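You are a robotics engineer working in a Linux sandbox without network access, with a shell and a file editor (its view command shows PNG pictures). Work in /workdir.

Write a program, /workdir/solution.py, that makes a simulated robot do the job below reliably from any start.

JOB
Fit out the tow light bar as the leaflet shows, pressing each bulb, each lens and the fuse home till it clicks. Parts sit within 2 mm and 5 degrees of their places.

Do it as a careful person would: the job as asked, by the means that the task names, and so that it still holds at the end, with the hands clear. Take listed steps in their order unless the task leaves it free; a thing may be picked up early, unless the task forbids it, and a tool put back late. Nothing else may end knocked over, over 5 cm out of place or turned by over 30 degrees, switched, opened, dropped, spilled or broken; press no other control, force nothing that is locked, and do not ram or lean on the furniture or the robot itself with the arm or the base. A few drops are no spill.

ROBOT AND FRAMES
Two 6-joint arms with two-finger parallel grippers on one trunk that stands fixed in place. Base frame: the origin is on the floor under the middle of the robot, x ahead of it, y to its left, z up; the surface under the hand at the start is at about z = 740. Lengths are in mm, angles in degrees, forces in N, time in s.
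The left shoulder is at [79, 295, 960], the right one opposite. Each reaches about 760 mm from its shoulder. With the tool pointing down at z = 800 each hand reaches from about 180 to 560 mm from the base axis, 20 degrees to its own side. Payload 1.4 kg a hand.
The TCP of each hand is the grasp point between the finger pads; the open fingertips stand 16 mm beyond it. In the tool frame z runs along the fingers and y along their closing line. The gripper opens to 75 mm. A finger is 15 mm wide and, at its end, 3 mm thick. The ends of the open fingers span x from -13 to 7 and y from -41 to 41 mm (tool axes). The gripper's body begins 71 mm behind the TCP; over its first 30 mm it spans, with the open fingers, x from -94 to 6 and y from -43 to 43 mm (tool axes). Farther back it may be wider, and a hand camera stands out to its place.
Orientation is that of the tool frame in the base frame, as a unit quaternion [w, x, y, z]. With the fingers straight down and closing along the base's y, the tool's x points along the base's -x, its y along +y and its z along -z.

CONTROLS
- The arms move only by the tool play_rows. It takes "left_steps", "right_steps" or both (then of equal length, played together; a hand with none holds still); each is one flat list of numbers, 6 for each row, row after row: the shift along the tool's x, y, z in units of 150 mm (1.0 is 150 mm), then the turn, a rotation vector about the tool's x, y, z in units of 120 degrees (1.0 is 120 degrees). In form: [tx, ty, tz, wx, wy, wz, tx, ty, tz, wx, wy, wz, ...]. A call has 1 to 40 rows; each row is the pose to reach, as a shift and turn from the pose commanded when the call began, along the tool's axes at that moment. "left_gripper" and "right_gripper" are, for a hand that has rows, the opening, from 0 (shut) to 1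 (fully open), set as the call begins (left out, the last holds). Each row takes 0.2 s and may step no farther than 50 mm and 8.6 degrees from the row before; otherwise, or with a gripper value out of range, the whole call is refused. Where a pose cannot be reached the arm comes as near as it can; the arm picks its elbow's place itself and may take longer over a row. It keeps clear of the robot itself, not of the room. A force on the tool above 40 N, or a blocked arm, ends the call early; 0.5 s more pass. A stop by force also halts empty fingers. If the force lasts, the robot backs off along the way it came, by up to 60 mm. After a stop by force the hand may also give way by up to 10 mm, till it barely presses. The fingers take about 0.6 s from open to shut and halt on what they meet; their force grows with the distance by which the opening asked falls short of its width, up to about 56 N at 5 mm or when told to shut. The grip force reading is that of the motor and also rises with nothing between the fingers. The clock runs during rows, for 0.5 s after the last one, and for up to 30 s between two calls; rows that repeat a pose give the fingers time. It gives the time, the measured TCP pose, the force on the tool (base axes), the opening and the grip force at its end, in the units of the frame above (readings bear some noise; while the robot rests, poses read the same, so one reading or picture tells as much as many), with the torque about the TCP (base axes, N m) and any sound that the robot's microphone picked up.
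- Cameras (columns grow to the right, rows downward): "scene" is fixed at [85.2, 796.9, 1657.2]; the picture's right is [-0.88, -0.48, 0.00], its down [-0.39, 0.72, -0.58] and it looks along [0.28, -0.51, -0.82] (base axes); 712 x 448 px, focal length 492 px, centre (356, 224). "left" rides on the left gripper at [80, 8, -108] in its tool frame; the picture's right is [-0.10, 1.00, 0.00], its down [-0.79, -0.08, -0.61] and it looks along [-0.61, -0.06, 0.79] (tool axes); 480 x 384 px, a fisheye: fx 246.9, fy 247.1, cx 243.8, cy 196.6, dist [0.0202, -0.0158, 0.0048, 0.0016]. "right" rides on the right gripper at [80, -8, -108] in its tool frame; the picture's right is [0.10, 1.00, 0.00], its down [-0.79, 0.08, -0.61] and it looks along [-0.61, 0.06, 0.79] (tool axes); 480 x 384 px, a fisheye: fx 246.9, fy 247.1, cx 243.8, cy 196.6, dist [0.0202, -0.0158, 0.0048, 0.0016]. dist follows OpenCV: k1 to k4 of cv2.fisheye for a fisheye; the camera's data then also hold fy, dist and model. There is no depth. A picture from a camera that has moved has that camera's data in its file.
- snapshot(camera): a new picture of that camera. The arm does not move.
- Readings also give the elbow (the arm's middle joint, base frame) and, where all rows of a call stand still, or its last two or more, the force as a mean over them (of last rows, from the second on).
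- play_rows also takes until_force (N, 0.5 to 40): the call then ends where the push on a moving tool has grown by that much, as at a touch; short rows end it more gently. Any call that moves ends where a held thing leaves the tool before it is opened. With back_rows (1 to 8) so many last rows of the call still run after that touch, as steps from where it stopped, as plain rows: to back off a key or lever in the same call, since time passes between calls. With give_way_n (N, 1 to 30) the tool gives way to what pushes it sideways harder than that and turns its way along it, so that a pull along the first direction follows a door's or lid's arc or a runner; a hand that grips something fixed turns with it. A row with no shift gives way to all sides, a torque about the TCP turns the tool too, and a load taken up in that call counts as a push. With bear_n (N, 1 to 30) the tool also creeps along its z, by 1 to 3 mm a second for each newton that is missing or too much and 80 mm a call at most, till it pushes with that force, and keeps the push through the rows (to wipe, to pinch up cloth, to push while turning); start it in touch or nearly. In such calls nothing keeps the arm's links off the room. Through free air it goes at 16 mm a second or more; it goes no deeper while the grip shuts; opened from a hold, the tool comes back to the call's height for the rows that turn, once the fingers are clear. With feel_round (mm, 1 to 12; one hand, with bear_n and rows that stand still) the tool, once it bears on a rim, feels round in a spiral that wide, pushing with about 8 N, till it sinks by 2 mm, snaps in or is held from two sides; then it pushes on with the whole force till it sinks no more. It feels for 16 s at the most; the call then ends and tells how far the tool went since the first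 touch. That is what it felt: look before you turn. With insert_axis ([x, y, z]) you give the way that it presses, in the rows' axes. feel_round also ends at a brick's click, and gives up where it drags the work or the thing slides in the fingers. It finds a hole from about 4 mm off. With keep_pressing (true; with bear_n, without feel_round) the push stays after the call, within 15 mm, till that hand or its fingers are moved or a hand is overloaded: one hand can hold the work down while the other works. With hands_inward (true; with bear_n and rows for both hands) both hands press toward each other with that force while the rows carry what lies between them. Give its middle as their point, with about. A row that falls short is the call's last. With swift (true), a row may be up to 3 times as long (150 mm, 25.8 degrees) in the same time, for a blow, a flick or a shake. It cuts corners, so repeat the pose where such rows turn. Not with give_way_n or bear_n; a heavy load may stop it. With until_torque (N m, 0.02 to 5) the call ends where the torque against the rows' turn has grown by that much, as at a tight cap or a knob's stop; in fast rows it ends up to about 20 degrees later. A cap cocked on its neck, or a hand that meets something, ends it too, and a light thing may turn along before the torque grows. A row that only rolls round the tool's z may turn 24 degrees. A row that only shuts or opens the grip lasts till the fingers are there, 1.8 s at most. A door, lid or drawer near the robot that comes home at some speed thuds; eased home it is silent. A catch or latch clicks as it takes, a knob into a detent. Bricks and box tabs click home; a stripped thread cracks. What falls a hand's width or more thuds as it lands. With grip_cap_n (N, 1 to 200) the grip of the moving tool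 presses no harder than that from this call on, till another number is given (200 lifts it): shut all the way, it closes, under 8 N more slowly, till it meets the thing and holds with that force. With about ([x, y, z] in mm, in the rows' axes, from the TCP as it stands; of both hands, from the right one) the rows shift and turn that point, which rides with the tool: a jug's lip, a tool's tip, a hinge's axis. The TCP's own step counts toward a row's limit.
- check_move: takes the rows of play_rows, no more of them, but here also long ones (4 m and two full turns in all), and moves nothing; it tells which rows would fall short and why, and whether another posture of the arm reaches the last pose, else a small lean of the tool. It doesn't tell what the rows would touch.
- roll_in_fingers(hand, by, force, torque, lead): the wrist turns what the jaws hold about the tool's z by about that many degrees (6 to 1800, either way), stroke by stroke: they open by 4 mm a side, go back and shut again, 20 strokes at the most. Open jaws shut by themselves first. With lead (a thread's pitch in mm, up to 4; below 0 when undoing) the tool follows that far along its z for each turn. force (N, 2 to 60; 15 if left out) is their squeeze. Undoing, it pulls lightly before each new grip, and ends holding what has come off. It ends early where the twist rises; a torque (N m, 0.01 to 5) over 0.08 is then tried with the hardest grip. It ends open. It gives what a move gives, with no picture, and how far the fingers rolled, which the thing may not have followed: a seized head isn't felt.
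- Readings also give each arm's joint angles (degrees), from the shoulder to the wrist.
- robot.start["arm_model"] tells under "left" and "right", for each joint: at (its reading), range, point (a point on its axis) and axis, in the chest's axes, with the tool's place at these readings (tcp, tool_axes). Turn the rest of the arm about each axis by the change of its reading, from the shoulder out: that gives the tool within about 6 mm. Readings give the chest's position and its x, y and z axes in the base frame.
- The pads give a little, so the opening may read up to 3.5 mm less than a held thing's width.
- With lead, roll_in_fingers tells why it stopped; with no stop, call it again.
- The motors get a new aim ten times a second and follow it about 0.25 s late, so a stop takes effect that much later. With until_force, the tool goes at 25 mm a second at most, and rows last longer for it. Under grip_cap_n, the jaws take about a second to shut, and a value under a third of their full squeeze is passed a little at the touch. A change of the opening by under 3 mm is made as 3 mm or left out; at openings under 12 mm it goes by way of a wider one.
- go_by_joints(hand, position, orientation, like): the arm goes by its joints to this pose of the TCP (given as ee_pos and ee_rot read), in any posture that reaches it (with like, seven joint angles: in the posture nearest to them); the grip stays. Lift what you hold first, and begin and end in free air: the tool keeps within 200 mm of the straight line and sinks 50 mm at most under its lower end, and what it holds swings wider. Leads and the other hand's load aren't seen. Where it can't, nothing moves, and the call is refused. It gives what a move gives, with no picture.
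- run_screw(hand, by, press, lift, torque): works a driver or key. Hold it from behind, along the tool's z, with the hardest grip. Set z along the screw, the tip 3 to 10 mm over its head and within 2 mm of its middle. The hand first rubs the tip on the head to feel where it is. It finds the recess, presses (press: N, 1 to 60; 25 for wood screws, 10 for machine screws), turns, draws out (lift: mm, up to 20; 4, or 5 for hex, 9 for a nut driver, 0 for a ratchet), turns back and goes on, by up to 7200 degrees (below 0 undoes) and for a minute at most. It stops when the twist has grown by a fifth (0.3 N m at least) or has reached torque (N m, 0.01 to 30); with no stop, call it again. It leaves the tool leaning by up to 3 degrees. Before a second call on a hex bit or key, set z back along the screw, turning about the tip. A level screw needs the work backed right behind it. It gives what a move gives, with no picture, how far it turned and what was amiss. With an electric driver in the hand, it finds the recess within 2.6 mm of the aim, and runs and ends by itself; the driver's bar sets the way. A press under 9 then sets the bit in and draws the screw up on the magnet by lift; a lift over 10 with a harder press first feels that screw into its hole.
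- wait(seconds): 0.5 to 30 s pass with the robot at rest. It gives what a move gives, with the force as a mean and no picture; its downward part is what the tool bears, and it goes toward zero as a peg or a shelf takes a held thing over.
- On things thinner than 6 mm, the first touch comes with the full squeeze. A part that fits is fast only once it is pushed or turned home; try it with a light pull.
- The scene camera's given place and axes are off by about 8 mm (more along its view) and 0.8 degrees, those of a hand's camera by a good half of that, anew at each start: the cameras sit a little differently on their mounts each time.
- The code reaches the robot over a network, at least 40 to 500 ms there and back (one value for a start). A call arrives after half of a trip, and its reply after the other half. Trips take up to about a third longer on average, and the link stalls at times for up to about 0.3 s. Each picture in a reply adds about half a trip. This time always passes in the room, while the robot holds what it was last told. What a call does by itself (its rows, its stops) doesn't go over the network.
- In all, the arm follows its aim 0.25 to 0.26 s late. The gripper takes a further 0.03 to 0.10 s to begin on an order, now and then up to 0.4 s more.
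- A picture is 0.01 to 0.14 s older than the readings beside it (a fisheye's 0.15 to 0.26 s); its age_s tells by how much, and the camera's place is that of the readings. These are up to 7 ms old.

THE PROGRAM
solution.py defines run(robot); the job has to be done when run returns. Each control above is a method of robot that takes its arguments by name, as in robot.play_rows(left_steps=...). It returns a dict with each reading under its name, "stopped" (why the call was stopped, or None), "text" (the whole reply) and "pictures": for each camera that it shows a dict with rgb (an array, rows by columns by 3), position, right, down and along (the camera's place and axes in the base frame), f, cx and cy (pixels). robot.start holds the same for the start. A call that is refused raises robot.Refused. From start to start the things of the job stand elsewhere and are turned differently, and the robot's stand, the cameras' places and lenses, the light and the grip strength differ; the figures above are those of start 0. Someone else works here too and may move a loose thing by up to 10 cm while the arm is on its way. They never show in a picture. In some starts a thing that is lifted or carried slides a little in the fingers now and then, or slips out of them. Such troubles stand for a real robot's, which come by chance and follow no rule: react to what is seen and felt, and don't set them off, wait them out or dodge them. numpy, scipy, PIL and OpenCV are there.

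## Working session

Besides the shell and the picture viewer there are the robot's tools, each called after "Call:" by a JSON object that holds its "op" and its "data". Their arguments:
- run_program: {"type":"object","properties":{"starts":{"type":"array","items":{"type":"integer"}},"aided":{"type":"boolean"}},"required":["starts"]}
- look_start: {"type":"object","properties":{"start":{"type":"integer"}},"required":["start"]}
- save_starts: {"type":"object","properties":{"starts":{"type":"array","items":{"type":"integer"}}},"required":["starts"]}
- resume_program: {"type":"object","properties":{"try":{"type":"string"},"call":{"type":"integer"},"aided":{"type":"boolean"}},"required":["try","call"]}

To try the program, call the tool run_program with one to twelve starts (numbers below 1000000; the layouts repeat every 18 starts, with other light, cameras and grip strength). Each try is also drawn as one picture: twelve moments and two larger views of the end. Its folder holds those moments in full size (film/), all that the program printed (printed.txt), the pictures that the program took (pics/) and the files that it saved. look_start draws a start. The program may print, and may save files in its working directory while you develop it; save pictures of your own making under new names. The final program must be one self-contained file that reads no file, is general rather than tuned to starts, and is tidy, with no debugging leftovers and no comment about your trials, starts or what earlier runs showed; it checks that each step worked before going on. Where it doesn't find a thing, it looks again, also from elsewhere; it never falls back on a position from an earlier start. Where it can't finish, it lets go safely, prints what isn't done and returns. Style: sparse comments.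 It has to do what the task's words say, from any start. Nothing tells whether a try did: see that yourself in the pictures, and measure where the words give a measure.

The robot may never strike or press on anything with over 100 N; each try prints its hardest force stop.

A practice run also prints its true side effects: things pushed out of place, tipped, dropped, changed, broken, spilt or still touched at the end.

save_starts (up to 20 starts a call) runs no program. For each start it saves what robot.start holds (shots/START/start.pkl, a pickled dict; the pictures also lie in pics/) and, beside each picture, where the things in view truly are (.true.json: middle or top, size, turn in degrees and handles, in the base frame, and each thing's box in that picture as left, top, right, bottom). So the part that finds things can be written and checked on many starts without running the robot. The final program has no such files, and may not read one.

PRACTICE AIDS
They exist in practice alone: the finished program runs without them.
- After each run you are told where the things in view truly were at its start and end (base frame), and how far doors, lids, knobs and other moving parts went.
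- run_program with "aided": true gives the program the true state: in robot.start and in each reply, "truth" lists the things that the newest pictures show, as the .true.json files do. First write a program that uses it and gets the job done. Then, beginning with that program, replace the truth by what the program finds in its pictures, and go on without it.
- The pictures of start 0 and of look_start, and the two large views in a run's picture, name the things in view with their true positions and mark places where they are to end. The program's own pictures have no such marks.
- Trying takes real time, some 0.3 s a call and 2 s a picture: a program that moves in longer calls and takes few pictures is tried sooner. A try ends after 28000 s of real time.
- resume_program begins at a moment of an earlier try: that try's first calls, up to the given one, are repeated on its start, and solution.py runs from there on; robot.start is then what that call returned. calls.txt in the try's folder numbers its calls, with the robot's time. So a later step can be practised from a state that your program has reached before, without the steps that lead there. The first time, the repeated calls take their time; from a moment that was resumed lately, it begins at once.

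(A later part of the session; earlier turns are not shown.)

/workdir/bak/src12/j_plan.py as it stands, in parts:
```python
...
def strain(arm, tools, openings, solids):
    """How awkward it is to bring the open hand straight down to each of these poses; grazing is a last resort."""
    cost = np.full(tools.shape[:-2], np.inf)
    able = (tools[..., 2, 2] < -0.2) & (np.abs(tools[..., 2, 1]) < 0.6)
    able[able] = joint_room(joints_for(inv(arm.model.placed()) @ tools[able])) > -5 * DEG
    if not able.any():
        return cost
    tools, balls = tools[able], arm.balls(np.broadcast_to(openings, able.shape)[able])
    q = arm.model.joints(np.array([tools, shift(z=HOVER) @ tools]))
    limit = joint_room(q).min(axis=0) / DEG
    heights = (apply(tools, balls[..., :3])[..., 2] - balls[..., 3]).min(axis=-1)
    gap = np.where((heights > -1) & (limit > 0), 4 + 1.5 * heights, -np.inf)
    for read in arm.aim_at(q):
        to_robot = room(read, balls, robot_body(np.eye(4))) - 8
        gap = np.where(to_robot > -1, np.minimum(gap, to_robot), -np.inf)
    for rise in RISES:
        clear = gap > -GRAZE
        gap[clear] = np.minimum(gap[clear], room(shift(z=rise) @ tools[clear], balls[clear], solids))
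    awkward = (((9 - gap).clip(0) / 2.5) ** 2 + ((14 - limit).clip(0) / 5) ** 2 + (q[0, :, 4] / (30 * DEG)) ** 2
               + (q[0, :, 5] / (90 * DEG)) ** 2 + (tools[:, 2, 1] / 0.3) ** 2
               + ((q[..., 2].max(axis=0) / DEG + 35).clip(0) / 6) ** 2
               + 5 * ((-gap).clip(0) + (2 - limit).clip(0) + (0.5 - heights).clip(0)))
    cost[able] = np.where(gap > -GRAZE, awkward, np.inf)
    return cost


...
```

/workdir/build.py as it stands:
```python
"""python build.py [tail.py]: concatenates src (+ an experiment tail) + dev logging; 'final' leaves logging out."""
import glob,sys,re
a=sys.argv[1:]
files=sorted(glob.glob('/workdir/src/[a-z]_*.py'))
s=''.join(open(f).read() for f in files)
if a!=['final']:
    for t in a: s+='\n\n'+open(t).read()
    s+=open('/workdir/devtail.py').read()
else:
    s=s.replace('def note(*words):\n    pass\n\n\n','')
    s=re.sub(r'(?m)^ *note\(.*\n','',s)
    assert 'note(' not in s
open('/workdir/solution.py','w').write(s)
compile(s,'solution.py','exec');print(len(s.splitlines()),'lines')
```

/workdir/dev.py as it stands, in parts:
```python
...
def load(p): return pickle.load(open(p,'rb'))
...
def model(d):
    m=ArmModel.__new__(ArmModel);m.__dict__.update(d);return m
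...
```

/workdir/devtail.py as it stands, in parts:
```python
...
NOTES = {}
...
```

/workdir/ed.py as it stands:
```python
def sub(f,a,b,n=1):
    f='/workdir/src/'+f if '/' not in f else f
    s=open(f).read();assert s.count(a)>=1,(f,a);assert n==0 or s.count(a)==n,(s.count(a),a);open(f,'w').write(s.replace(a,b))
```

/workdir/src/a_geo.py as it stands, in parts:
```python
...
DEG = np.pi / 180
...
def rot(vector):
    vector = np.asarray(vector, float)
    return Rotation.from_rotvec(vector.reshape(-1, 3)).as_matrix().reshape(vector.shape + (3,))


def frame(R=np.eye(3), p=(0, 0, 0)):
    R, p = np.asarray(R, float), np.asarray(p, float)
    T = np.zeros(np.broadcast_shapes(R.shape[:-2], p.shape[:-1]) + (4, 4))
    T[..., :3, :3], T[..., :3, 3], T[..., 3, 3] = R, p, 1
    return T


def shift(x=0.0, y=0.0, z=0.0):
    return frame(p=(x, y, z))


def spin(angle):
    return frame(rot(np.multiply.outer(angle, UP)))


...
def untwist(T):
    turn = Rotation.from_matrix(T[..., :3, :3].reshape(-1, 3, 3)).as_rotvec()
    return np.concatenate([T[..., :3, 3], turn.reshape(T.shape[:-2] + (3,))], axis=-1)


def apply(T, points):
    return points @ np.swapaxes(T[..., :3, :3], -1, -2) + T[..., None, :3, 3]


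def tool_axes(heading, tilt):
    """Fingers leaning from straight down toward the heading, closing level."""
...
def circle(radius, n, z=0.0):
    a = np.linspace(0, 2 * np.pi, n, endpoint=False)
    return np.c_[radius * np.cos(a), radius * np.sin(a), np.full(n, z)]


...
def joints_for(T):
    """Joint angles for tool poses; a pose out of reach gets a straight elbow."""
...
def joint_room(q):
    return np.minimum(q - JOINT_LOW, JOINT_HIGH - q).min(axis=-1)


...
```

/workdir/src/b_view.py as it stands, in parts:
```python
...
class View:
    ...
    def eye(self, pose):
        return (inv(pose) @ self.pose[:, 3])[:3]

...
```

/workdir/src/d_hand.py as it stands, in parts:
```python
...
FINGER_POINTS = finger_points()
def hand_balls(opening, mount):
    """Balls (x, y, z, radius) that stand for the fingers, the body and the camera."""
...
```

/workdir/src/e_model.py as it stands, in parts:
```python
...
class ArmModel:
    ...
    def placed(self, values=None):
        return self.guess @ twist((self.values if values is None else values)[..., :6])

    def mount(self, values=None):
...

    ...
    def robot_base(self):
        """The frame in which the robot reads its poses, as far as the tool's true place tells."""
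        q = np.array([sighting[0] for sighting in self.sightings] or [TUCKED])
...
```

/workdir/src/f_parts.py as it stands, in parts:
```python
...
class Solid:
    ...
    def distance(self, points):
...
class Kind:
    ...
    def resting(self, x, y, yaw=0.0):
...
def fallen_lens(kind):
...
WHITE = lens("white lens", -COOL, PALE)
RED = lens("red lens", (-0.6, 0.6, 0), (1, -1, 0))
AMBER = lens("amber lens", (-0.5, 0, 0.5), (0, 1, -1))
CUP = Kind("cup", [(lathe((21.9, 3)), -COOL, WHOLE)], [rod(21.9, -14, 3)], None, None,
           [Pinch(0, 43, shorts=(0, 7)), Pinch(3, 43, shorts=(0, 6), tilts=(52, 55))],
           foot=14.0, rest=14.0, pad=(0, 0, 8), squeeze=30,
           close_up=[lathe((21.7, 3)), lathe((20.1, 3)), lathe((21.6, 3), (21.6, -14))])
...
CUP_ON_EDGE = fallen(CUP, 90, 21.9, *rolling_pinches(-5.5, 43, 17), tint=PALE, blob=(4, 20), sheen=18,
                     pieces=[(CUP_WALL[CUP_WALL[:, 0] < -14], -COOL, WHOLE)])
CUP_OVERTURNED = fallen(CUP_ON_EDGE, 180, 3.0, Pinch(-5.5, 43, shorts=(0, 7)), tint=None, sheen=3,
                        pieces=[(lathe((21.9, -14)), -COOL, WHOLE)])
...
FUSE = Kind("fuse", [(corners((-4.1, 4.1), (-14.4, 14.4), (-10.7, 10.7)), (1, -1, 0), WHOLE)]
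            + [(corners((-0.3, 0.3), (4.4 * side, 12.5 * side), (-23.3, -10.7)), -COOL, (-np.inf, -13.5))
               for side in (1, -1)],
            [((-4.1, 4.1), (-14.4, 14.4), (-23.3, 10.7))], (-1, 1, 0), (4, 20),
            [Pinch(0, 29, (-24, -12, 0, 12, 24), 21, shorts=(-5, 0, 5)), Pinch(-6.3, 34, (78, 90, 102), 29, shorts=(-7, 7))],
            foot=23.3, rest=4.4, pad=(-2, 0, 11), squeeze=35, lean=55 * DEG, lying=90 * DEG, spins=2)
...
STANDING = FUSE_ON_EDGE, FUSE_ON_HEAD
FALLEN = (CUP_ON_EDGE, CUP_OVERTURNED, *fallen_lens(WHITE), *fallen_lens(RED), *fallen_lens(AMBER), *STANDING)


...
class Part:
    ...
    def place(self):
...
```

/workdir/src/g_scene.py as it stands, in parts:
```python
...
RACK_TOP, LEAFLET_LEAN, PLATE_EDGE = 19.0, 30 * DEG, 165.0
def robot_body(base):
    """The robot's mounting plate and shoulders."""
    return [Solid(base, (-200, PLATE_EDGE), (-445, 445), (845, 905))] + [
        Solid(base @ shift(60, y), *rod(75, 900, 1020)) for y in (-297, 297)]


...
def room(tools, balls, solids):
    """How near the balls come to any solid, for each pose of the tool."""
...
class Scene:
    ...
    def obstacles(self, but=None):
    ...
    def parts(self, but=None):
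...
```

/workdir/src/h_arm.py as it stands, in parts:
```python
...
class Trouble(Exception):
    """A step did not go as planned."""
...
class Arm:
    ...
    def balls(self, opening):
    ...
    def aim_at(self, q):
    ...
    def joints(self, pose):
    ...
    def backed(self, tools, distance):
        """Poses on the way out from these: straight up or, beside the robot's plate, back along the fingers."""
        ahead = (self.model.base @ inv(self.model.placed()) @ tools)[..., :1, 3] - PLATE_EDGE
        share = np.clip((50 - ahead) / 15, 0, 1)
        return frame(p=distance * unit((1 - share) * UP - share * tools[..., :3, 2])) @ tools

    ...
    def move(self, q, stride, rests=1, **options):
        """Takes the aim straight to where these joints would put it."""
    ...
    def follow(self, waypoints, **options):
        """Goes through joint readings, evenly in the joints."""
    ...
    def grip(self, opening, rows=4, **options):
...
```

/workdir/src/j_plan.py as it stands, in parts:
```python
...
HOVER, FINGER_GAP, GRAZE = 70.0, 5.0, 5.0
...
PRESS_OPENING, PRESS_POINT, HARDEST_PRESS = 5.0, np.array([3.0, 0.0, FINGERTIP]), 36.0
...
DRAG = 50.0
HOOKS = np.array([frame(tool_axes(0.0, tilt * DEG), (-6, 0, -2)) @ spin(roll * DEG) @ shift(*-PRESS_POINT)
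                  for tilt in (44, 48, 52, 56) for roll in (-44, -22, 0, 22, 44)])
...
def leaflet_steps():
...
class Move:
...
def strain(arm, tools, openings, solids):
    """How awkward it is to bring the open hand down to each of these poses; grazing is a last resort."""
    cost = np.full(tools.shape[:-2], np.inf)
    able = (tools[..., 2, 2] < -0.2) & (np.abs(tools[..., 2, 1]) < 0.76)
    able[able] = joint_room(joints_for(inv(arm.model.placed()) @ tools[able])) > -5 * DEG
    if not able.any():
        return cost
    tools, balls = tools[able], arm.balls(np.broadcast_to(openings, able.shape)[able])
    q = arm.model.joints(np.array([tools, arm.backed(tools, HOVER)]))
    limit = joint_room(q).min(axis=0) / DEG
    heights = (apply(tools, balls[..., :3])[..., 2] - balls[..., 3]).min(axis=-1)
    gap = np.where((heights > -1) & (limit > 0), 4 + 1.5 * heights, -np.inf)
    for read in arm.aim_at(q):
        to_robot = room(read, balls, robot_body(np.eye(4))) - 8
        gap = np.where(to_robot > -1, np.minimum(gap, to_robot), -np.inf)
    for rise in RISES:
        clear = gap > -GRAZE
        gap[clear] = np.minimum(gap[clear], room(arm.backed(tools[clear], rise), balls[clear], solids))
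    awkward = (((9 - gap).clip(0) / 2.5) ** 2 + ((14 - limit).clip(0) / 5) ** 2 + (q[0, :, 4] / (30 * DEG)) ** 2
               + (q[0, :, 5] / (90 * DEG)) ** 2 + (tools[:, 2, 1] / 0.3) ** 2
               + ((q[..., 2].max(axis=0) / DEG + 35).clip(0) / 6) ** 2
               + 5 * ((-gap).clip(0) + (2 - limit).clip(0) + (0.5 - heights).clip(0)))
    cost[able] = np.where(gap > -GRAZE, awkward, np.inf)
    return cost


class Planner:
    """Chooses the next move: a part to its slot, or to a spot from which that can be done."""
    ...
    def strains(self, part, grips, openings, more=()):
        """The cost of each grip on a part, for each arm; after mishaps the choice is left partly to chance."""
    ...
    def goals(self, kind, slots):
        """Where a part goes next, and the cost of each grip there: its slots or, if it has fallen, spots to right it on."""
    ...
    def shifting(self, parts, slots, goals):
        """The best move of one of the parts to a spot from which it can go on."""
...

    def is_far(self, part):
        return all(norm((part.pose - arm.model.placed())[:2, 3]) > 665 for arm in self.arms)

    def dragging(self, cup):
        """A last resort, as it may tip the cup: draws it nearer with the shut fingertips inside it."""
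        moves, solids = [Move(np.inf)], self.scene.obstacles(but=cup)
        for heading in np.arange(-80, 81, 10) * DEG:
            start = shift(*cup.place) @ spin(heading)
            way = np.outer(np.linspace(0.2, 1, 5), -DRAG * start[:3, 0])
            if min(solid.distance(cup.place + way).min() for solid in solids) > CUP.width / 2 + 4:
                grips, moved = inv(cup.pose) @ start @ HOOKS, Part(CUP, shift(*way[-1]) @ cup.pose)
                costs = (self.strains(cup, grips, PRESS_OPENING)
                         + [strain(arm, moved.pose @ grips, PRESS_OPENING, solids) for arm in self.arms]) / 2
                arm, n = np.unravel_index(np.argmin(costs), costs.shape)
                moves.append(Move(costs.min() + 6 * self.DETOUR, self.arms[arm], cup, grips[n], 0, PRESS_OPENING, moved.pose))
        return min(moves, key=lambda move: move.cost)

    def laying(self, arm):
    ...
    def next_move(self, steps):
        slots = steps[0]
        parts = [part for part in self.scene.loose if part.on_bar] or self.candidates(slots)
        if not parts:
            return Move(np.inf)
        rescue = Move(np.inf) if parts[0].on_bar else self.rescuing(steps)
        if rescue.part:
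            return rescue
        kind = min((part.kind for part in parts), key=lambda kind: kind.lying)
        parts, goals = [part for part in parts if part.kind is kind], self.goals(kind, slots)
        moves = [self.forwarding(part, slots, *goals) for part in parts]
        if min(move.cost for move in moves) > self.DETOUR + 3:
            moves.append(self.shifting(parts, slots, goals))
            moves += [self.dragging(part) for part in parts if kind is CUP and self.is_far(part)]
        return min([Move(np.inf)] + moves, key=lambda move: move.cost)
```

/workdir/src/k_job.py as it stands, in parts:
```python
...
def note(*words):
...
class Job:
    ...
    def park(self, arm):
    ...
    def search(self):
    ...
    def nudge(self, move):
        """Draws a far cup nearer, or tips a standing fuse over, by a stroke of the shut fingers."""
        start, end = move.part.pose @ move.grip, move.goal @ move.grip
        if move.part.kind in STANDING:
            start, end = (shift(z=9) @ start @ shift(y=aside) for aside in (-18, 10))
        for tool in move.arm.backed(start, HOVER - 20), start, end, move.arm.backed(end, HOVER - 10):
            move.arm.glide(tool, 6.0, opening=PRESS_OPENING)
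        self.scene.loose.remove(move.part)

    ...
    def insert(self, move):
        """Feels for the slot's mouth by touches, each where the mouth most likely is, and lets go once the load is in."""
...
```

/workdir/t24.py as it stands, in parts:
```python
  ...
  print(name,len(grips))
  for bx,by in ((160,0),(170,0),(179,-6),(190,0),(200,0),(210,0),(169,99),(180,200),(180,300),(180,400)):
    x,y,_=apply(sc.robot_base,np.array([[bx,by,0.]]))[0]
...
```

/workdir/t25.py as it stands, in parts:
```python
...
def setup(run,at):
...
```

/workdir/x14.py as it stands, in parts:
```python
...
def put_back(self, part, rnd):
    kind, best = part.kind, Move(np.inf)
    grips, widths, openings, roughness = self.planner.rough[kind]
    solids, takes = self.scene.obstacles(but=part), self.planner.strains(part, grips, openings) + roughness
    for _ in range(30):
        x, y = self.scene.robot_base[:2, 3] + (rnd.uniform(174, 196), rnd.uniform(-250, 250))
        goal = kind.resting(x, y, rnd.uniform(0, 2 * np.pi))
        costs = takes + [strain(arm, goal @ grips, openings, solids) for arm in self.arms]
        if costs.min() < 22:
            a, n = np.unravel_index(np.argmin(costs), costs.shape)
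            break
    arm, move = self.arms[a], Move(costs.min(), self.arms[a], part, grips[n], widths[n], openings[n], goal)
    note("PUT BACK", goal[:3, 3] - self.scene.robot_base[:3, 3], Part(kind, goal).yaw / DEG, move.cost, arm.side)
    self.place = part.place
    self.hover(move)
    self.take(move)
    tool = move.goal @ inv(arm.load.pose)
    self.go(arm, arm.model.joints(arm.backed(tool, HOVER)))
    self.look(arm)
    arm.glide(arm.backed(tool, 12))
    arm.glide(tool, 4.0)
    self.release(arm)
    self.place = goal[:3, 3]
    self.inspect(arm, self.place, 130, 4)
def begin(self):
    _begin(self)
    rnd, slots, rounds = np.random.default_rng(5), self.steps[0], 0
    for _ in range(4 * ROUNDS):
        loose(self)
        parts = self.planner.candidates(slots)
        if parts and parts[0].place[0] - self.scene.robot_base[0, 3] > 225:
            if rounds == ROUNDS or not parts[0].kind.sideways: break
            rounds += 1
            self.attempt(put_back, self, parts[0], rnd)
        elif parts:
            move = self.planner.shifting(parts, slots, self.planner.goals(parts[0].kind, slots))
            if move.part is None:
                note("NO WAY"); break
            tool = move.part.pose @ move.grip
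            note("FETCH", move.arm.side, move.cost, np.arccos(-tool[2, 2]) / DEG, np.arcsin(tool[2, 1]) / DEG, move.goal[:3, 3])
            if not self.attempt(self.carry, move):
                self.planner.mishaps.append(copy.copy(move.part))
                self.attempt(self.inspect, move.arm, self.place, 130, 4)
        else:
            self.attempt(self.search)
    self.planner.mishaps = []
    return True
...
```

```bash
cd /workdir; cat > x15.py <<'E'
# experiment: where does the robot's own body check stop a hand that comes in under the plate?
def work(self):
    arm, rnd, out = self.arms[1], np.random.default_rng(0), []
    self.park(self.arms[0])
    start = frame(tool_axes(120 * DEG, 20 * DEG), (290, -20, 880))
    arm.follow([joints_for(inv(arm.model.base) @ start)])
    for opening, count in ((62, 220), (30, 80)):
        arm.grip(opening, 6)
        n = 0
        while n < count:
            R = rot([0, 0, rnd.uniform(90, 270) * DEG]) @ rot([rnd.uniform(-50, 50) * DEG, 0, 0]) @ tool_axes(0.0, rnd.uniform(-44, 56) * DEG)
            if rnd.random() < 0.5: R = R @ rot([0, 0, np.pi])
            poses = frame(R, np.c_[np.linspace(226, 150, 39), np.full(39, 0.0), np.full(39, rnd.uniform(752, 780))])
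            q = joints_for(inv(arm.model.base) @ poses)
            clear = room(poses, arm.balls(opening), robot_body(np.eye(4)))
            if not joint_room(q).min() > 4 * DEG or clear[0] < 22 or clear[-1] > 0: continue
            poses = np.concatenate([shift(40, 0, 40) @ poses[:1], poses])
            rows = untwist(inv(arm.aim) @ poses) / arm.ROW_UNITS
            try:
                text = arm.robot.check_move(right_steps=rows.ravel().tolist())["text"]
            except arm.robot.Refused as e:
                text = "refused " + str(e)
            out.append((opening, poses, text)); n += 1
    NOTES['probe'] = out; NOTES['mount'] = arm.model.mount()
Job.work = work
E
python build.py x15.py
```

```text
2005 lines
```

Call:
{"op": "run_program", "data": {"starts": [0]}}

```text
start 0: the program ran to its end; ended at 45 s after 306 calls; force stops 0; side effects: none; picture: runs/040_start0/film.png
truly, at the start (base frame, mm): reflector cup middle [312.0, 411.0, 748.0], turned 3.0 degrees; reflector cup middle [544.0, 541.0, 748.0], turned 148.0 degrees; reflector cup middle [641.0, -21.0, 748.0], turned -170.0 degrees; reflector cup middle [731.0, 508.0, 748.0], turned 50.0 degrees; reflector cup middle [675.0, -232.0, 748.0], turned 155.0 degrees; push-in bulb middle [497.0, 237.0, 751.0], turned 118.0 degrees; amber beehive lens middle [506.0, -215.0, 768.0], turned -60.0 degrees; push-in bulb middle [491.0, 407.0, 754.0], turned 76.0 degrees; red beehive lens middle [314.0, 627.0, 768.0], turned 15.0 degrees; push-in bulb middle [482.0, 36.0, 751.0], turned 126.0 degrees; white beehive lens middle [608.0, -320.0, 768.0], turned 53.0 degrees; push-in bulb middle [259.0, 33.0, 751.0], turned -168.0 degrees; red beehive lens middle [234.0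, -112.0, 768.0], turned 120.0 degrees; push-in bulb middle [494.0, 116.0, 751.0], turned 76.0 degrees; amber beehive lens middle [343.0, 235.0, 768.0], turned -100.0 degrees; green fuse middle [349.0, 10.0, 744.0], turned 22.0 degrees
truly, at the end (base frame, mm): reflector cup middle [312.0, 411.0, 748.0], turned 3.0 degrees; reflector cup middle [544.0, 541.0, 748.0], turned 148.0 degrees; reflector cup middle [641.0, -21.0, 748.0], turned -170.0 degrees; reflector cup middle [731.0, 508.0, 748.0], turned 50.0 degrees; reflector cup middle [675.0, -232.0, 748.0], turned 155.0 degrees; push-in bulb middle [497.0, 237.0, 751.0], turned 118.0 degrees; amber beehive lens middle [506.0, -215.0, 768.0], turned -60.0 degrees; push-in bulb middle [491.0, 407.0, 754.0], turned 76.0 degrees; red beehive lens middle [314.0, 627.0, 768.0], turned 15.0 degrees; push-in bulb middle [482.0, 36.0, 751.0], turned 126.0 degrees; white beehive lens middle [608.0, -320.0, 768.0], turned 53.0 degrees; push-in bulb middle [259.0, 33.0, 751.0], turned -168.0 degrees; red beehive lens middle [234.0, -112.0, 768.0], turned 120.0 degrees; push-in bulb middle [494.0, 116.0, 751.0], turned 76.0 degrees; amber beehive lens middle [343.0, 235.0, 768.0], turned -100.0 degrees; green fuse middle [349.0, 10.0, 744.0], turned 22.0 degrees
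All parts are fitted.
```

```bash
cd /workdir; cat > t28.py <<'E'
from dev import *
N=load('runs/040_start0/notes.pkl');P=N['probe'];M=N['mount']
for o,p,t in P[:3]: print(t[:420]);print()
plate=robot_body(np.eye(4))[0];rows=[]
for o,p,t in P:
    m=re.search(r'row (\d+)',t) if 'body' in t else None
    if not m: rows.append((o,None,t[:100]));continue
    k=int(m[1])-1;b=hand_balls(o,M);pts=apply(p[k],b[:,:3]);d=plate.distance(pts)-b[:,3];j=d.argmin()
    rows.append((o,k,d[j],b[j],pts[j],p[k]))
print(sum(r[1] is None for r in rows),len(rows),[r[2] for r in rows if r[1] is None][:3])
rows=[r for r in rows if r[1] is not None]
for o in (62,30):
    d=np.array([r[2] for r in rows if r[0]==o]);print(o,np.percentile(d,[0,5,25,50,75,90,95,100]))
    groups={}
    for r in rows:
        if r[0]==o: groups.setdefault((int(r[3][2]//15*15),r[3][3]>0,int(r[3][0]//40*40)),[]).append(r[2])
    for g in sorted(groups): print('  ',g,len(groups[g]),np.percentile(groups[g],[0,50,100]).round(1))
pickle.dump(rows,open('/tmp/rows.pkl','wb'))
E
python t28.py
```

```text
right hand would fall short: row 1, 2, 3, 4, 5, 6, 7, 8, 9, 10, 11, 12, 13, 14, 15, 16, 17, 18, 19, 20, 21, 22, 23, 24, 25, 26, 27, 28, 29, 30, 31, 32, 33, 34, 35, 36, 37, 38, 39, 40 (row 1: joint 6 at its end (1 is at the shoulder); short by 62.0 mm and 130.0 degrees; no clear posture reaches the last pose from here)

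right hand would fall short: row 19, 20, 21, 22, 23, 24, 25, 26, 27, 28, 29, 30, 31, 32, 33, 34, 35, 36, 37, 38, 39, 40 (row 19: the arm would meet the robot's body; short by 4.0 mm and 0.0 degrees; no clear posture reaches the last pose from here)

right hand would fall short: row 25, 26, 27, 28, 29, 30, 31, 32, 33, 34, 35, 36, 37, 38, 39, 40 (row 25: the arm would meet the robot's body; short by 5.0 mm and 0.0 degrees; no clear posture reaches the last pose from here)

56 300 ['right hand would fall short: row 1, 2, 3, 4, 5, 6, 7, 8, 9, 10, 11, 12, 13, 14, 15, 16, 17, 18, 19, ', 'right hand would fall short: row 1, 2, 3, 4, 5, 6, 7, 8, 9, 10, 11, 12, 13, 14, 15, 16, 17, 18, 19, ', 'right hand would fall short: row 1, 24, 25, 26, 27, 28, 29, 30, 31, 32, 33, 34, 35, 36, 37, 38, 39, ']
62 [-38.94 -17.38  -4.59   3.75  11.3   16.52  19.77  30.42]
   (-135, np.True_, 40) 1 [30.4 30.4 30.4]
   (-120, np.True_, 80) 75 [-38.9  -6.   23.9]
   (-75, np.False_, -120) 3 [2.9 3.7 6.1]
   (-75, np.False_, -40) 4 [ 7.   7.6 10.2]
   (-75, np.False_, 0) 23 [-0.   9.  24.5]
   (-60, np.False_, -120) 10 [-9.4 -3.5  6.4]
   (-60, np.False_, -80) 5 [-0.6  3.6  7.9]
   (-60, np.False_, -40) 10 [ 0.5  7.9 19.8]
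   (-60, np.False_, 0) 32 [-1.9 11.5 24.1]
   (-45, np.False_, -80) 9 [ 4.4  7.8 13.7]
   (-45, np.False_, -40) 1 [24.3 24.3 24.3]
   (-45, np.False_, 0) 5 [12.4 18.  24.1]
30 [-27.73 -18.74  -8.28  -0.22   6.25  11.86  14.63  22.18]
   (-195, np.True_, -80) 3 [-2.3  0.4 22.2]
   (-135, np.True_, 40) 1 [-6.9 -6.9 -6.9]
   (-120, np.True_, 80) 22 [-27.7 -11.9  13.1]
   (-90, np.True_, -80) 3 [-2.4  7.2 14.9]
   (-90, np.True_, -40) 9 [-3.3  2.7 15.5]
   (-75, np.False_, -120) 1 [6.2 6.2 6.2]
   (-75, np.False_, 0) 4 [3.  5.  7.8]
   (-60, np.False_, -120) 10 [-14.   -6.   -0.8]
   (-60, np.False_, -80) 2 [1.5 2.9 4.2]
   (-60, np.False_, -40) 3 [-1.8  5.  15.1]
   (-60, np.False_, 0) 5 [ 3.3  8.3 12. ]
   (-45, np.False_, -80) 3 [6.2 6.6 7.8]
```

```bash
cd /workdir; cat > t29.py <<'E'
from dev import *
from scipy.optimize import least_squares
N=load('runs/040_start0/notes.pkl');P=N['probe'];M=N['mount']
plate=robot_body(np.eye(4))[0];T=[];O=[]
for o,p,t in P:
    m=re.search(r'\(row (\d+): the arm would meet the robot.s body; short by ([\d.]+) mm and ([\d.]+)',t)
    if m and int(m[1])>2 and float(m[2])<9 and float(m[3])<1:
        T.append(shift(x=float(m[2]))@p[int(m[1])-1]);O.append(o)
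T,O=np.array(T),np.array(O,float);print(len(T))
def clear(v,T,O):
    s=v.reshape(-1,5);out=[]
    for side in(1,-1):
        c=np.stack(np.broadcast_arrays(s[:,0],side*(s[:,1]+s[:,4]*O[:,None]/2),s[:,2]),-1)
        out.append((plate.distance(apply(T,c))-s[:,3]).min(1))
    return np.min(out,0)
rnd=np.random.default_rng(0)
for K in (2,3,4):
    best=None
    for _ in range(14):
        v=np.c_[rnd.uniform(-70,0,K),rnd.uniform(0,25,K),rnd.uniform(-110,-10,K),rnd.uniform(15,45,K),rnd.uniform(0,1,K)].ravel()
        r=least_squares(clear,v,args=(T,O),loss='soft_l1',max_nfev=80)
        if best is None or r.cost<best.cost:best=r
    print(K,round(best.cost,1),np.percentile(best.fun,[0,5,50,95,100]));print(best.x.reshape(-1,5))
d=np.array([room(t[None],hand_balls(o,M)[:len(FINGER_POINTS)+12],[plate])[0] for t,o in zip(T,O)])
print('mine',np.percentile(d,[0,5,25,50,75,95,100]))
E
python t29.py
```

```text
241
2 1016.7 [-13.54  -9.71  -0.21  11.42  28.36]
[[ -5.76 -14.91 -41.29  55.68   0.99]
 [-56.01 -17.64 -77.42  51.1    1.03]]
3 871.8 [-11.55  -6.75  -0.07  10.71  26.54]
[[-51.1   10.42 -78.69  54.43  -0.7 ]
 [ -5.97 -14.44 -19.1   59.64   0.96]
 [  9.64   0.78 -72.96  31.35   0.98]]
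4 853.6 [-11.02  -7.72  -0.2   10.45  25.68]
[[  9.68  -1.6  -79.91  35.38   0.91]
 [-20.24   4.29 -30.32  34.21   1.05]
 [ -1.55  -7.61 -16.49  55.57   0.87]
 [-61.06  -7.59 -81.05  49.93   0.76]]
mine [-9.96  0.71  8.61 14.83 24.6  38.19 60.  ]
```

```bash
cd /workdir; cat > t30.py <<'E'
exec(open('t29.py').read().split('def clear')[0])
from scipy.optimize import least_squares
def clear(v,T,O,sym):
    ex,zl=v[:2];s=v[2:].reshape(-1,5);out=[]
    for side in((1,-1) if sym else (1,)):
        c=apply(T,np.stack(np.broadcast_arrays(s[:,0],side*(s[:,1]+s[:,4]*O[:,None]/2),s[:,2]),-1))
        dx,dz=c[...,0]-ex,np.maximum(zl-c[...,2],c[...,2]-905)
        out.append((np.hypot(dx.clip(0),dz.clip(0))+np.minimum(np.maximum(dx,dz),0)-s[:,3]).min(1))
    return np.min(out,0)
rnd=np.random.default_rng(0)
for K,sym in ((3,1),(5,1),(7,0)):
    best=None
    for _ in range(10):
        v=np.r_[165,rnd.uniform(780,850),np.c_[rnd.uniform(-70,0,K),rnd.uniform(0,25,K),rnd.uniform(-110,0,K),rnd.uniform(15,45,K),rnd.uniform(sym-1,1,K)].ravel()]
        r=least_squares(clear,v,args=(T,O,sym),loss='soft_l1',max_nfev=60)
        if best is None or r.cost<best.cost:best=r
    print(K,sym,round(best.cost,1),np.percentile(best.fun,[0,5,50,95,100]),best.x[:2]);print(best.x[2:].reshape(-1,5))
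d=np.array([room(t[None],hand_balls(o,M)[:len(FINGER_POINTS)+12],[plate])[0] for t,o in zip(T,O)])
for i in np.argsort(-d)[:8].tolist()+np.argsort(d)[:8].tolist(): print(round(d[i],1),O[i],T[i][:3,3],'x',T[i][:3,0],'y',T[i][:3,1],'z',T[i][:3,2])
E
python t30.py
```

```text
241
3 1 357.0 [-6.65 -2.81  0.02  4.17 31.17] [128.67 810.59]
[[-78.8  -24.78 -52.84  38.86  -0.91]
 [  2.61  12.61 -39.7   46.98   0.94]
 [ -2.87  -5.84   1.94  53.35   0.99]]
5 1 357.0 [-6.65 -2.81  0.03  4.16 31.16] [128.75 810.57]
[[ -78.54  -24.28  -52.96   39.27   -0.91]
 [ -38.35   18.07 -105.56   39.58   -0.45]
 [ -42.37    2.07  -88.66   26.74    0.76]
 [  -2.87   -5.84    1.92   53.27    0.99]
 [   2.59   12.59  -39.72   46.91    0.94]]
7 0 315.8 [-6.48 -2.33 -0.08  6.42 30.98] [133.95 807.42]
[[-19.1   -0.12 -69.32  18.47  -1.45]
 [  3.43   6.75 -25.14  38.58   1.02]
 [  1.51  12.13 -53.89  44.67   0.97]
 [-19.93   5.49 -96.07  10.89   2.28]
 [-18.14  -3.54 -35.33  60.32  -1.02]
 [-80.22  26.73 -50.81  30.22   0.93]
 [ -3.1   -6.57   3.32  47.34   0.99]]
60.0 62.0 [197.     0.   759.58] x [-0.84 -0.22  0.5 ] y [0.29 0.59 0.75] z [-0.46  0.78 -0.43]
60.0 62.0 [181.     0.   752.71] x [-0.78 -0.26  0.56] y [0.31 0.62 0.72] z [-0.54  0.74 -0.41]
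60.0 62.0 [192.     0.   754.53] x [-0.83 -0.14  0.54] y [0.28 0.72 0.63] z [-0.48  0.67 -0.56]
57.9 62.0 [174.    0.  752.7] x [-0.76 -0.21  0.62] y [0.32 0.71 0.63] z [-0.57  0.67 -0.47]
49.9 62.0 [191.     0.   769.35] x [-0.85 -0.29  0.44] y [0.18 0.62 0.76] z [-0.49  0.73 -0.47]
40.2 62.0 [190.     0.   762.39] x [-0.34  0.46  0.82] y [0.84 0.54 0.05] z [-0.42  0.71 -0.57]
39.9 62.0 [183.     0.   758.62] x [-0.31  0.47  0.83] y [ 0.8   0.6  -0.04] z [-0.52  0.65 -0.56]
39.7 62.0 [158.     0.   772.83] x [-0.61  0.08  0.79] y [0.51 0.81 0.31] z [-0.61  0.59 -0.53]
-10.0 30.0 [186.     0.   778.05] x [ 0.54 -0.48 -0.69] y [-0.48 -0.85  0.22] z [-0.69  0.21 -0.69]
-5.6 30.0 [195.     0.   772.82] x [ 0.43 -0.77 -0.47] y [-0.69 -0.62  0.38] z [-0.58  0.16 -0.8 ]
-4.4 30.0 [186.     0.   760.71] x [ 0.49 -0.56 -0.67] y [-0.48 -0.81  0.32] z [-0.72  0.17 -0.67]
-4.4 62.0 [189.     0.   762.28] x [ 0.47 -0.49 -0.73] y [-0.46 -0.85  0.27] z [-0.75  0.21 -0.63]
-3.2 30.0 [190.     0.   759.56] x [ 0.44 -0.36 -0.82] y [-0.61 -0.79  0.03] z [-0.66  0.49 -0.57]
-2.0 30.0 [197.     0.   758.51] x [ 0.29 -0.71 -0.65] y [-0.84 -0.51  0.19] z [-0.47  0.49 -0.74]
-2.0 30.0 [197.     0.   759.73] x [ 0.56 -0.68 -0.47] y [-0.48 -0.73  0.49] z [-0.68 -0.05 -0.73]
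-1.7 62.0 [200.     0.   753.23] x [ 0.37 -0.8  -0.47] y [-0.67 -0.59  0.46] z [-0.64  0.14 -0.75]
```

```bash
cd /workdir; cat > t31.py <<'E'
exec(open('t29.py').read().split('def clear')[0])
from scipy.optimize import least_squares
nb=len(FINGER_POINTS)+12
B=np.array([hand_balls(o,M)[:nb] for o in O]);C=apply(T,B[...,:3])
def clear(v):
    ex,zl,r=v
    dx,dz=C[...,0]-(ex-r),np.maximum(zl+r-C[...,2],C[...,2]-905)
    return (np.hypot(dx.clip(0),dz.clip(0))+np.minimum(np.maximum(dx,dz),0)-r-B[...,3]).min(1)
for v in ((170,840,5),(170,790,20),(170,760,5)):
    r=least_squares(clear,v,loss='soft_l1');print(r.x,round(r.cost),np.percentile(r.fun,[0,5,25,50,75,95,100]))
import PIL.Image as I
im=np.full((700,700,3),255,np.uint8)
for c,b in zip(C,B):
    for p in c[b[:,3]==0]: cv2.circle(im,(int((p[0]-120)*4),int((900-p[2])*4)),1,(0,0,0),-1)
cv2.rectangle(im,(0,0),(int(45*4),int(55*4)),(0,0,255),1)
for x in range(120,290,20): cv2.putText(im,str(x),((x-120)*4,690),0,.4,(255,0,0))
for z in range(740,900,20): cv2.putText(im,str(z),(0,(900-z)*4),0,.4,(255,0,0))
cv2.imwrite('/tmp/z.png',im)
E
python t31.py
```

```text
241
[191.52 812.87 -91.33] 173 [-11.02  -3.43  -0.26  -0.07   0.35   1.12  17.77]
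[165.85 789.03   7.75] 259 [-10.81  -1.11  -0.42  -0.04   0.42   4.37  33.09]
[165.62 791.32 -36.79] 203 [-4.64 -1.22 -0.57 -0.02  0.52  2.7  29.68]
```

View /tmp/z.png

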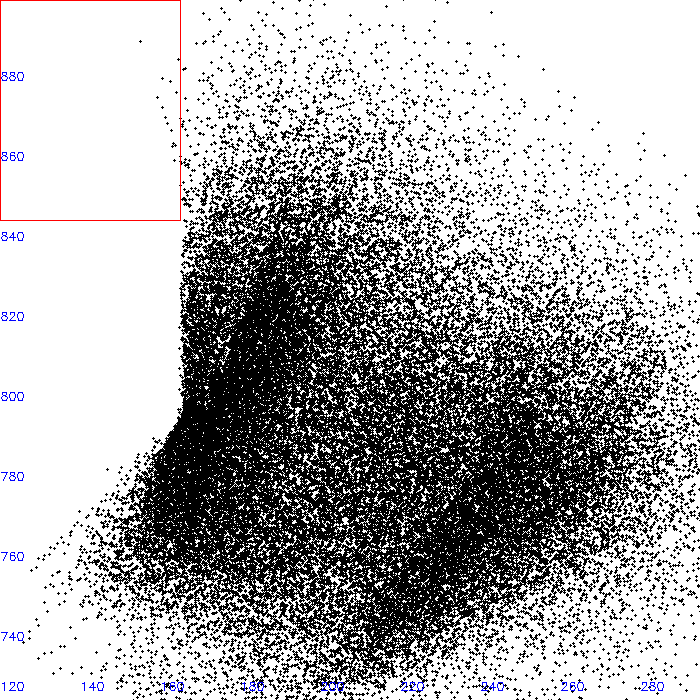

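```bash
cd /workdir; cat > /tmp/e7.py <<'E'
import sys; sys.path.insert(0,'/workdir')
from ed import sub
sub('g_scene.py','(845, 905)','(794, 905)')
E
python /tmp/e7.py
sed -i 's/((160,0),(170,0),(179,-6),(190,0),(200,0),(210,0),(169,99),(180,200),(180,300),(180,400))/((165,0),(176,0),(185,0),(195,0),(205,0),(215,0),(180,300))/' t24.py; python t24.py 036_start414 side cupedge lens cup over fuse bulb
```

```text
[-559.66 -186.93 -744.35] [-117.  -24.    0.] [array([553.54, 189.6 , 742.8 ]), array([552.51, 191.65, 743.56])]
side 546
  165 0 [inf inf inf inf inf inf inf inf inf inf inf inf 21. inf inf inf inf inf inf inf inf inf inf inf]
  176 0 [10. 13. inf inf inf inf inf inf inf inf 13.  7.  7.  6. inf inf inf inf inf inf inf inf inf 22.]
  185 0 [ 3.  4. 14. inf inf inf inf inf inf 20.  2.  2.  3.  2.  5. inf inf inf inf inf inf inf  6.  4.]
  195 0 [ 2.  2.  2. 13. inf inf inf inf inf  3.  2.  2.  1.  2.  2.  6. inf inf inf inf inf  5.  2.  2.]
  205 0 [ 1.  1.  2.  2.  9. 11.  9.  9.  4.  2.  2.  1.  1.  1.  2.  2.  6.  9.  9. 11.  7.  3.  2.  2.]
  215 0 [1. 1. 2. 2. 2. 5. 5. 6. 2. 2. 2. 1. 1. 1. 1. 2. 2. 5. 5. 6. 2. 2. 2. 1.]
  180 300 [ 0.  2. inf inf inf inf inf inf inf inf  5.  0.  0.  0.  7. inf inf inf inf inf inf inf 18.  0.]
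cupedge 546
  165 0 [inf inf inf inf inf inf inf inf inf inf inf inf  7.  8. inf inf inf inf inf inf inf inf inf inf]
  176 0 [ 7.  8. inf inf inf inf inf inf inf inf  6.  3.  3.  3.  6. inf inf inf inf inf inf inf inf inf]
  185 0 [ 3.  3.  7. inf inf inf inf inf inf  4.  3.  2.  3.  3.  3.  9. inf inf inf inf inf 22.  7.  5.]
  195 0 [ 3.  3.  3.  6. 15. 20. 16. 14.  7.  3.  3.  2.  1.  1.  2.  2.  8. 14. 16. 20. 21.  3.  3.  2.]
  205 0 [1. 1. 2. 2. 4. 5. 5. 6. 3. 2. 2. 1. 1. 1. 2. 2. 3. 5. 5. 7. 4. 3. 3. 3.]
  215 0 [1. 1. 2. 2. 2. 5. 5. 4. 2. 2. 2. 1. 1. 1. 1. 2. 2. 5. 5. 5. 2. 2. 2. 1.]
  180 300 [ 1.  1. 11. inf inf inf inf inf inf 16.  1.  1.  1.  1.  1. 17. inf inf inf inf inf inf  8.  1.]
lens 624
  165 0 [14.]
  176 0 [7.]
  185 0 [4.]
  195 0 [2.]
  205 0 [1.]
  215 0 [1.]
  180 300 [2.]
cup 720
  165 0 [inf]
  176 0 [inf]
  185 0 [inf]
  195 0 [2.]
  205 0 [1.]
  215 0 [1.]
  180 300 [inf]
over 312
  165 0 [inf]
  176 0 [inf]
  185 0 [9.]
  195 0 [1.]
  205 0 [1.]
  215 0 [1.]
  180 300 [19.]
fuse 546
  165 0 [inf inf inf inf inf inf inf inf inf inf inf inf inf inf inf inf inf inf inf inf inf inf inf inf]
  176 0 [inf inf inf inf inf inf inf inf inf inf inf inf inf inf inf inf inf inf inf inf inf inf inf inf]
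  185 0 [ 7.  7.  9. 14. inf 10.  8.  6.  7.  9.  9.  8.  7.  7.  9. 14. inf  7.  7. 10. 18. inf  9.  8.]
  195 0 [2. 2. 3. 4. 5. 6. 6. 6. 6. 7. 4. 3. 2. 2. 3. 4. 5. 6. 6. 6. 6. 8. 4. 3.]
  205 0 [2. 2. 2. 3. 3. 4. 6. 5. 4. 3. 2. 2. 2. 2. 2. 3. 3. 4. 6. 5. 4. 3. 2. 2.]
  215 0 [1. 2. 2. 2. 2. 2. 5. 4. 2. 3. 2. 2. 1. 2. 2. 2. 2. 2. 5. 4. 2. 3. 2. 2.]
  180 300 [inf inf inf inf inf inf 25. 18. 20. inf inf inf inf inf inf 10. 12. 15. inf inf inf inf inf inf]
bulb 2964
  165 0 [inf inf inf inf inf inf inf inf inf inf inf inf inf inf inf inf inf inf inf inf inf inf inf inf]
  176 0 [15. 16. 17. 17. 18. 19. 31. 35. 18. 16. 15. 15. 15. 16. 17. 17. 18. 19. 31. 35. 18. 16. 15. 15.]
  185 0 [10. 11. 10. 11. 11. 13. 14. 12. 12. 11. 10. 10. 10. 11. 10. 11. 11. 12. 14. 12. 12. 11. 10. 10.]
  195 0 [2. 2. 2. 2. 3. 4. 5. 4. 3. 2. 3. 3. 2. 2. 2. 2. 3. 4. 4. 4. 3. 2. 3. 3.]
  205 0 [2. 1. 2. 2. 2. 2. 2. 2. 2. 2. 2. 2. 2. 1. 2. 2. 2. 2. 2. 2. 2. 2. 2. 2.]
  215 0 [1. 1. 2. 2. 2. 2. 2. 2. 2. 2. 2. 1. 1. 1. 2. 2. 2. 2. 2. 2. 2. 2. 2. 1.]
  180 300 [10.  9.  9.  9. 10. 12. 20. 12. 10.  9.  9.  9. 10.  9.  9.  9. 10. 12. 20. 12. 10.  9.  9.  9.]
```

```bash
cd /workdir; cp bak/src12/f_parts.py src/f_parts.py; cat > /tmp/e8.py <<'E'
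import sys; sys.path.insert(0,'/workdir')
from ed import sub
sub('j_plan.py','np.abs(tools[..., 2, 1]) < 0.76','np.abs(tools[..., 2, 1]) < 0.6')
sub('h_arm.py','share = np.clip((50 - ahead) / 15, 0, 1)','share = np.clip((65 - ahead) / 10, 0, 1)')
sub('j_plan.py','''    def is_far(self, part):
        return all(norm((part.pose - arm.model.placed())[:2, 3]) > 665 for arm in self.arms)

    def dragging(self, cup):
        """A last resort, as it may tip the cup: draws it nearer with the shut fingertips inside it."""
        moves, solids = [Move(np.inf)], self.scene.obstacles(but=cup)
        for heading in np.arange(-80, 81, 10) * DEG:
            start = shift(*cup.place) @ spin(heading)
            way = np.outer(np.linspace(0.2, 1, 5), -DRAG * start[:3, 0])
            if min(solid.distance(cup.place + way).min() for solid in solids) > CUP.width / 2 + 4:
                grips, moved = inv(cup.pose) @ start @ HOOKS, Part(CUP, shift(*way[-1]) @ cup.pose)
                costs = (self.strains(cup, grips, PRESS_OPENING)
                         + [strain(arm, moved.pose @ grips, PRESS_OPENING, solids) for arm in self.arms]) / 2
                arm, n = np.unravel_index(np.argmin(costs), costs.shape)
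                moves.append(Move(costs.min() + 6 * self.DETOUR, self.arms[arm], cup, grips[n], 0, PRESS_OPENING, moved.pose))
        return min(moves, key=lambda move: move.cost)
''','''    def strokes(self, part):
        """Headings of the fingers and of the pull that may free a far cup, or a lens that has rolled to the plate."""
        if part.kind is CUP and all(norm((part.pose - arm.model.placed())[:2, 3]) > 665 for arm in self.arms):
            return [(heading, heading + np.pi) for heading in np.arange(-80, 81, 10) * DEG]
        if part.kind in ROLLING and part.place[0] - self.scene.robot_base[0, 3] < PLATE_EDGE + 55:
            return itertools.product(part.yaw + np.arange(-40, 41, 20) * DEG, np.array([0, -25, 25]) * DEG)
        return []

    def dragging(self, part):
        """A last resort, as it may tip the part: draws it within reach with the shut fingertips inside it."""
        moves, solids = [Move(np.inf)], self.scene.obstacles(but=part)
        for heading, pull in self.strokes(part):
            way = np.outer(np.linspace(0.4, 1, 4), DRAG * spin(pull)[:3, 0])
            if min(solid.distance(part.place + way).min() for solid in solids) > part.kind.width / 2 + 4:
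                grips, goal = inv(part.pose) @ shift(*part.place) @ spin(heading) @ HOOKS, shift(*way[-1]) @ part.pose
                costs = (self.strains(part, grips, PRESS_OPENING)
                         + [strain(arm, goal @ grips, PRESS_OPENING, solids) for arm in self.arms]) / 2
                arm, n = np.unravel_index(np.argmin(costs), costs.shape)
                moves.append(Move(costs.min() + 6 * self.DETOUR, self.arms[arm], part, grips[n], 0, PRESS_OPENING, goal))
        return min(moves, key=lambda move: move.cost)
''')
sub('j_plan.py','''            moves.append(self.shifting(parts, slots, goals))
            moves += [self.dragging(part) for part in parts if kind is CUP and self.is_far(part)]
''','''            moves += [self.shifting(parts, slots, goals), *map(self.dragging, parts)]
''')
sub('f_parts.py','''FALLEN = (CUP_ON_EDGE, CUP_OVERTURNED, *fallen_lens(WHITE), *fallen_lens(RED), *fallen_lens(AMBER), *STANDING)
''','''ROLLING, ON_DOME = zip(*map(fallen_lens, (WHITE, RED, AMBER)))
FALLEN = (CUP_ON_EDGE, CUP_OVERTURNED, *ROLLING, *ON_DOME, *STANDING)
''')
sub('k_job.py','''        """Draws a far cup nearer, or tips a standing fuse over, by a stroke of the shut fingers."""''','''        """Draws a part within reach, or tips a standing fuse over, by a stroke of the shut fingers."""''')
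sub('k_job.py','''        for tool in move.arm.backed(start, HOVER - 20), start, end, move.arm.backed(end, HOVER - 10):
''','''        above = move.arm.backed(start, HOVER - 15)
        for tool in above, start, end, end @ inv(start) @ above:
''')
E
python /tmp/e8.py; cat > t26.py <<'E'
from t25 import *
arms,sc,st=setup('039_start511',200)
pl=Planner(arms,sc,np.random.default_rng(0));steps=leaflet_steps()[4:]
side=ROLLING[2]
fuse=Part(FUSE,[p for n,p in st['loose'] if 'fuse' in n][0])
pose=[p for n,p in st['loose'] if 'amber' in n][0]
p=Part(side,pose);sc.loose=[p,fuse]
t=time.time();m=pl.next_move(steps);T=p.pose@m.grip
print(m.cost,m.width,m.arm.side,T[:3,3]-sc.robot_base[:3,3],T[:3,2],T[:3,1],(m.goal-p.pose)[:3,3],time.time()-t,room(m.arm.aim_at(m.arm.model.joints(T))[None],m.arm.balls(5),robot_body(np.eye(4))))
grips,_,openings,rough=pl.rough[side]
for bx,by in ((160,0),(176,0),(190,0),(205,0),(215,0),(176,150),(176,300)):
    row=[]
    for yaw in range(0,360,20):
        p=Part(side,side.resting(*(sc.robot_base[:2,3]+(bx,by)),yaw*DEG));sc.loose=[p]
        c=(pl.strains(p,grips,openings)+rough).min()
        row.append(f'{c:3.0f} ' if c<25 else f'{pl.dragging(p).cost-48:3.0f}d')
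    print(bx,by,' '.join(row))
E
python t26.py
```

```text
57.46270556192256 0 left [185.09  19.94 775.37] [-0.33 -0.76 -0.56] [ 0.81  0.06 -0.58] [ 45.32 -21.13   0.  ] 2.309398889541626 [11.44]
160 0 infd infd infd infd infd infd infd infd infd infd infd infd infd infd infd infd infd infd
176 0   7   14  infd infd   5d   5d   5d   5d   5    3    6    5d   5d   5d   6d infd infd  12 
190 0   2    2   10  infd   3d   3d   3d   3    1    1    2    4    3d   3d   3d infd   7    2 
205 0   1    1    2    4    3d   3d   3    2    2    1    1    2    3    3d   3d   4    2    2 
215 0   1    1    2    2   17   14    2    2    1    1    1    2    2   13   22    2    2    1 
176 150   4   12  infd infd   4d   4d   4d   4d   7    1    4    5d   5d   5d   7d infd infd  16 
176 300   2    9  infd infd   4d   4d   4d   4d   4    0    3   10d  10d  10d  10d infd infd  13 
```

```bash
cd /workdir; python - <<'E'
s=open('x14.py').read()
s=s.replace("rnd.uniform(174, 196)","rnd.uniform(182, 212)")
s=s.replace("""            move = self.planner.shifting(parts, slots, self.planner.goals(parts[0].kind, slots))
""","""            move = self.planner.shifting(parts, slots, self.planner.goals(parts[0].kind, slots))
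            drag = self.planner.dragging(parts[0])
            if drag.cost < move.cost or (drag.cost < 60 and rounds % 2 and rounds not in forced):
                move = drag; forced.append(rounds)
""").replace("rnd, slots, rounds = np.random.default_rng(5), self.steps[0], 0","rnd, slots, rounds, forced = np.random.default_rng(5), self.steps[0], 0, []")
s=s.replace('note("FETCH", move.arm.side,','note("FETCH", move.width, move.arm.side,')
s+='''
_advance, COUNT = Job.advance, [0]
def advance(self):
    COUNT[0] += 1
    if COUNT[0] > 7: raise Trouble("enough")
    return _advance(self)
Job.advance = advance
'''
open('x14.py','w').write(s)
E
python build.py x14.py
```

```text
2057 lines
```

Call:
{"op": "resume_program", "data": {"try": "037_start511", "call": 795}}

```text
start 511: the program ran to its end; ended at 2557 s after 374 calls; force stops 0; side effects: none; picture: runs/041_start511/film.png
truly, at the start (base frame, mm): reflector cup middle [588.0, 252.0, 748.0], turned -57.0 degrees; reflector cup middle [335.0, 139.0, 748.0], turned 87.0 degrees; reflector cup middle [273.0, -473.0, 748.0], turned -152.0 degrees; reflector cup middle [292.0, 320.0, 748.0], turned -57.0 degrees; reflector cup middle [444.0, -447.0, 748.0], turned 87.0 degrees; push-in bulb middle [354.0, -75.0, 751.0], turned 104.0 degrees; amber beehive lens middle [243.0, -346.0, 768.0], turned 68.0 degrees; push-in bulb middle [250.0, 26.0, 751.0], turned -59.0 degrees; red beehive lens middle [578.0, 40.0, 768.0], turned 125.0 degrees; push-in bulb middle [267.0, -129.0, 751.0], turned -148.0 degrees; white beehive lens middle [351.0, -407.0, 768.0], turned 96.0 degrees; push-in bulb middle [259.0, -69.0, 751.0], turned -52.0 degrees; red beehive lens middle [606.0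, -413.0, 768.0], turned -37.0 degrees; push-in bulb middle [407.0, -249.0, 751.0], turned 120.0 degrees; amber beehive lens middle [415.0, 203.0, 768.0], turned 152.0 degrees; green fuse middle [314.0, 25.0, 744.0], turned -13.0 degrees
truly, at the end (base frame, mm): reflector cup middle [510.0, -186.0, 788.0], turned 41.0 degrees; amber beehive lens middle [179.0, -6.0, 763.0], turned -169.0 degrees; red beehive lens middle [510.0, 70.0, 809.0], turned 81.0 degrees; white beehive lens middle [510.0, -15.0, 809.0], turned 142.0 degrees; red beehive lens middle [510.0, -100.0, 809.0], turned 6.0 degrees; push-in bulb middle [510.0, -185.0, 806.0], turned -164.0 degrees; amber beehive lens middle [510.0, 155.0, 809.0], turned 152.0 degrees; green fuse middle [314.0, 25.0, 744.0], turned -13.0 degrees
Stopped: enough
Not fitted: amber lens 1, fuse
```

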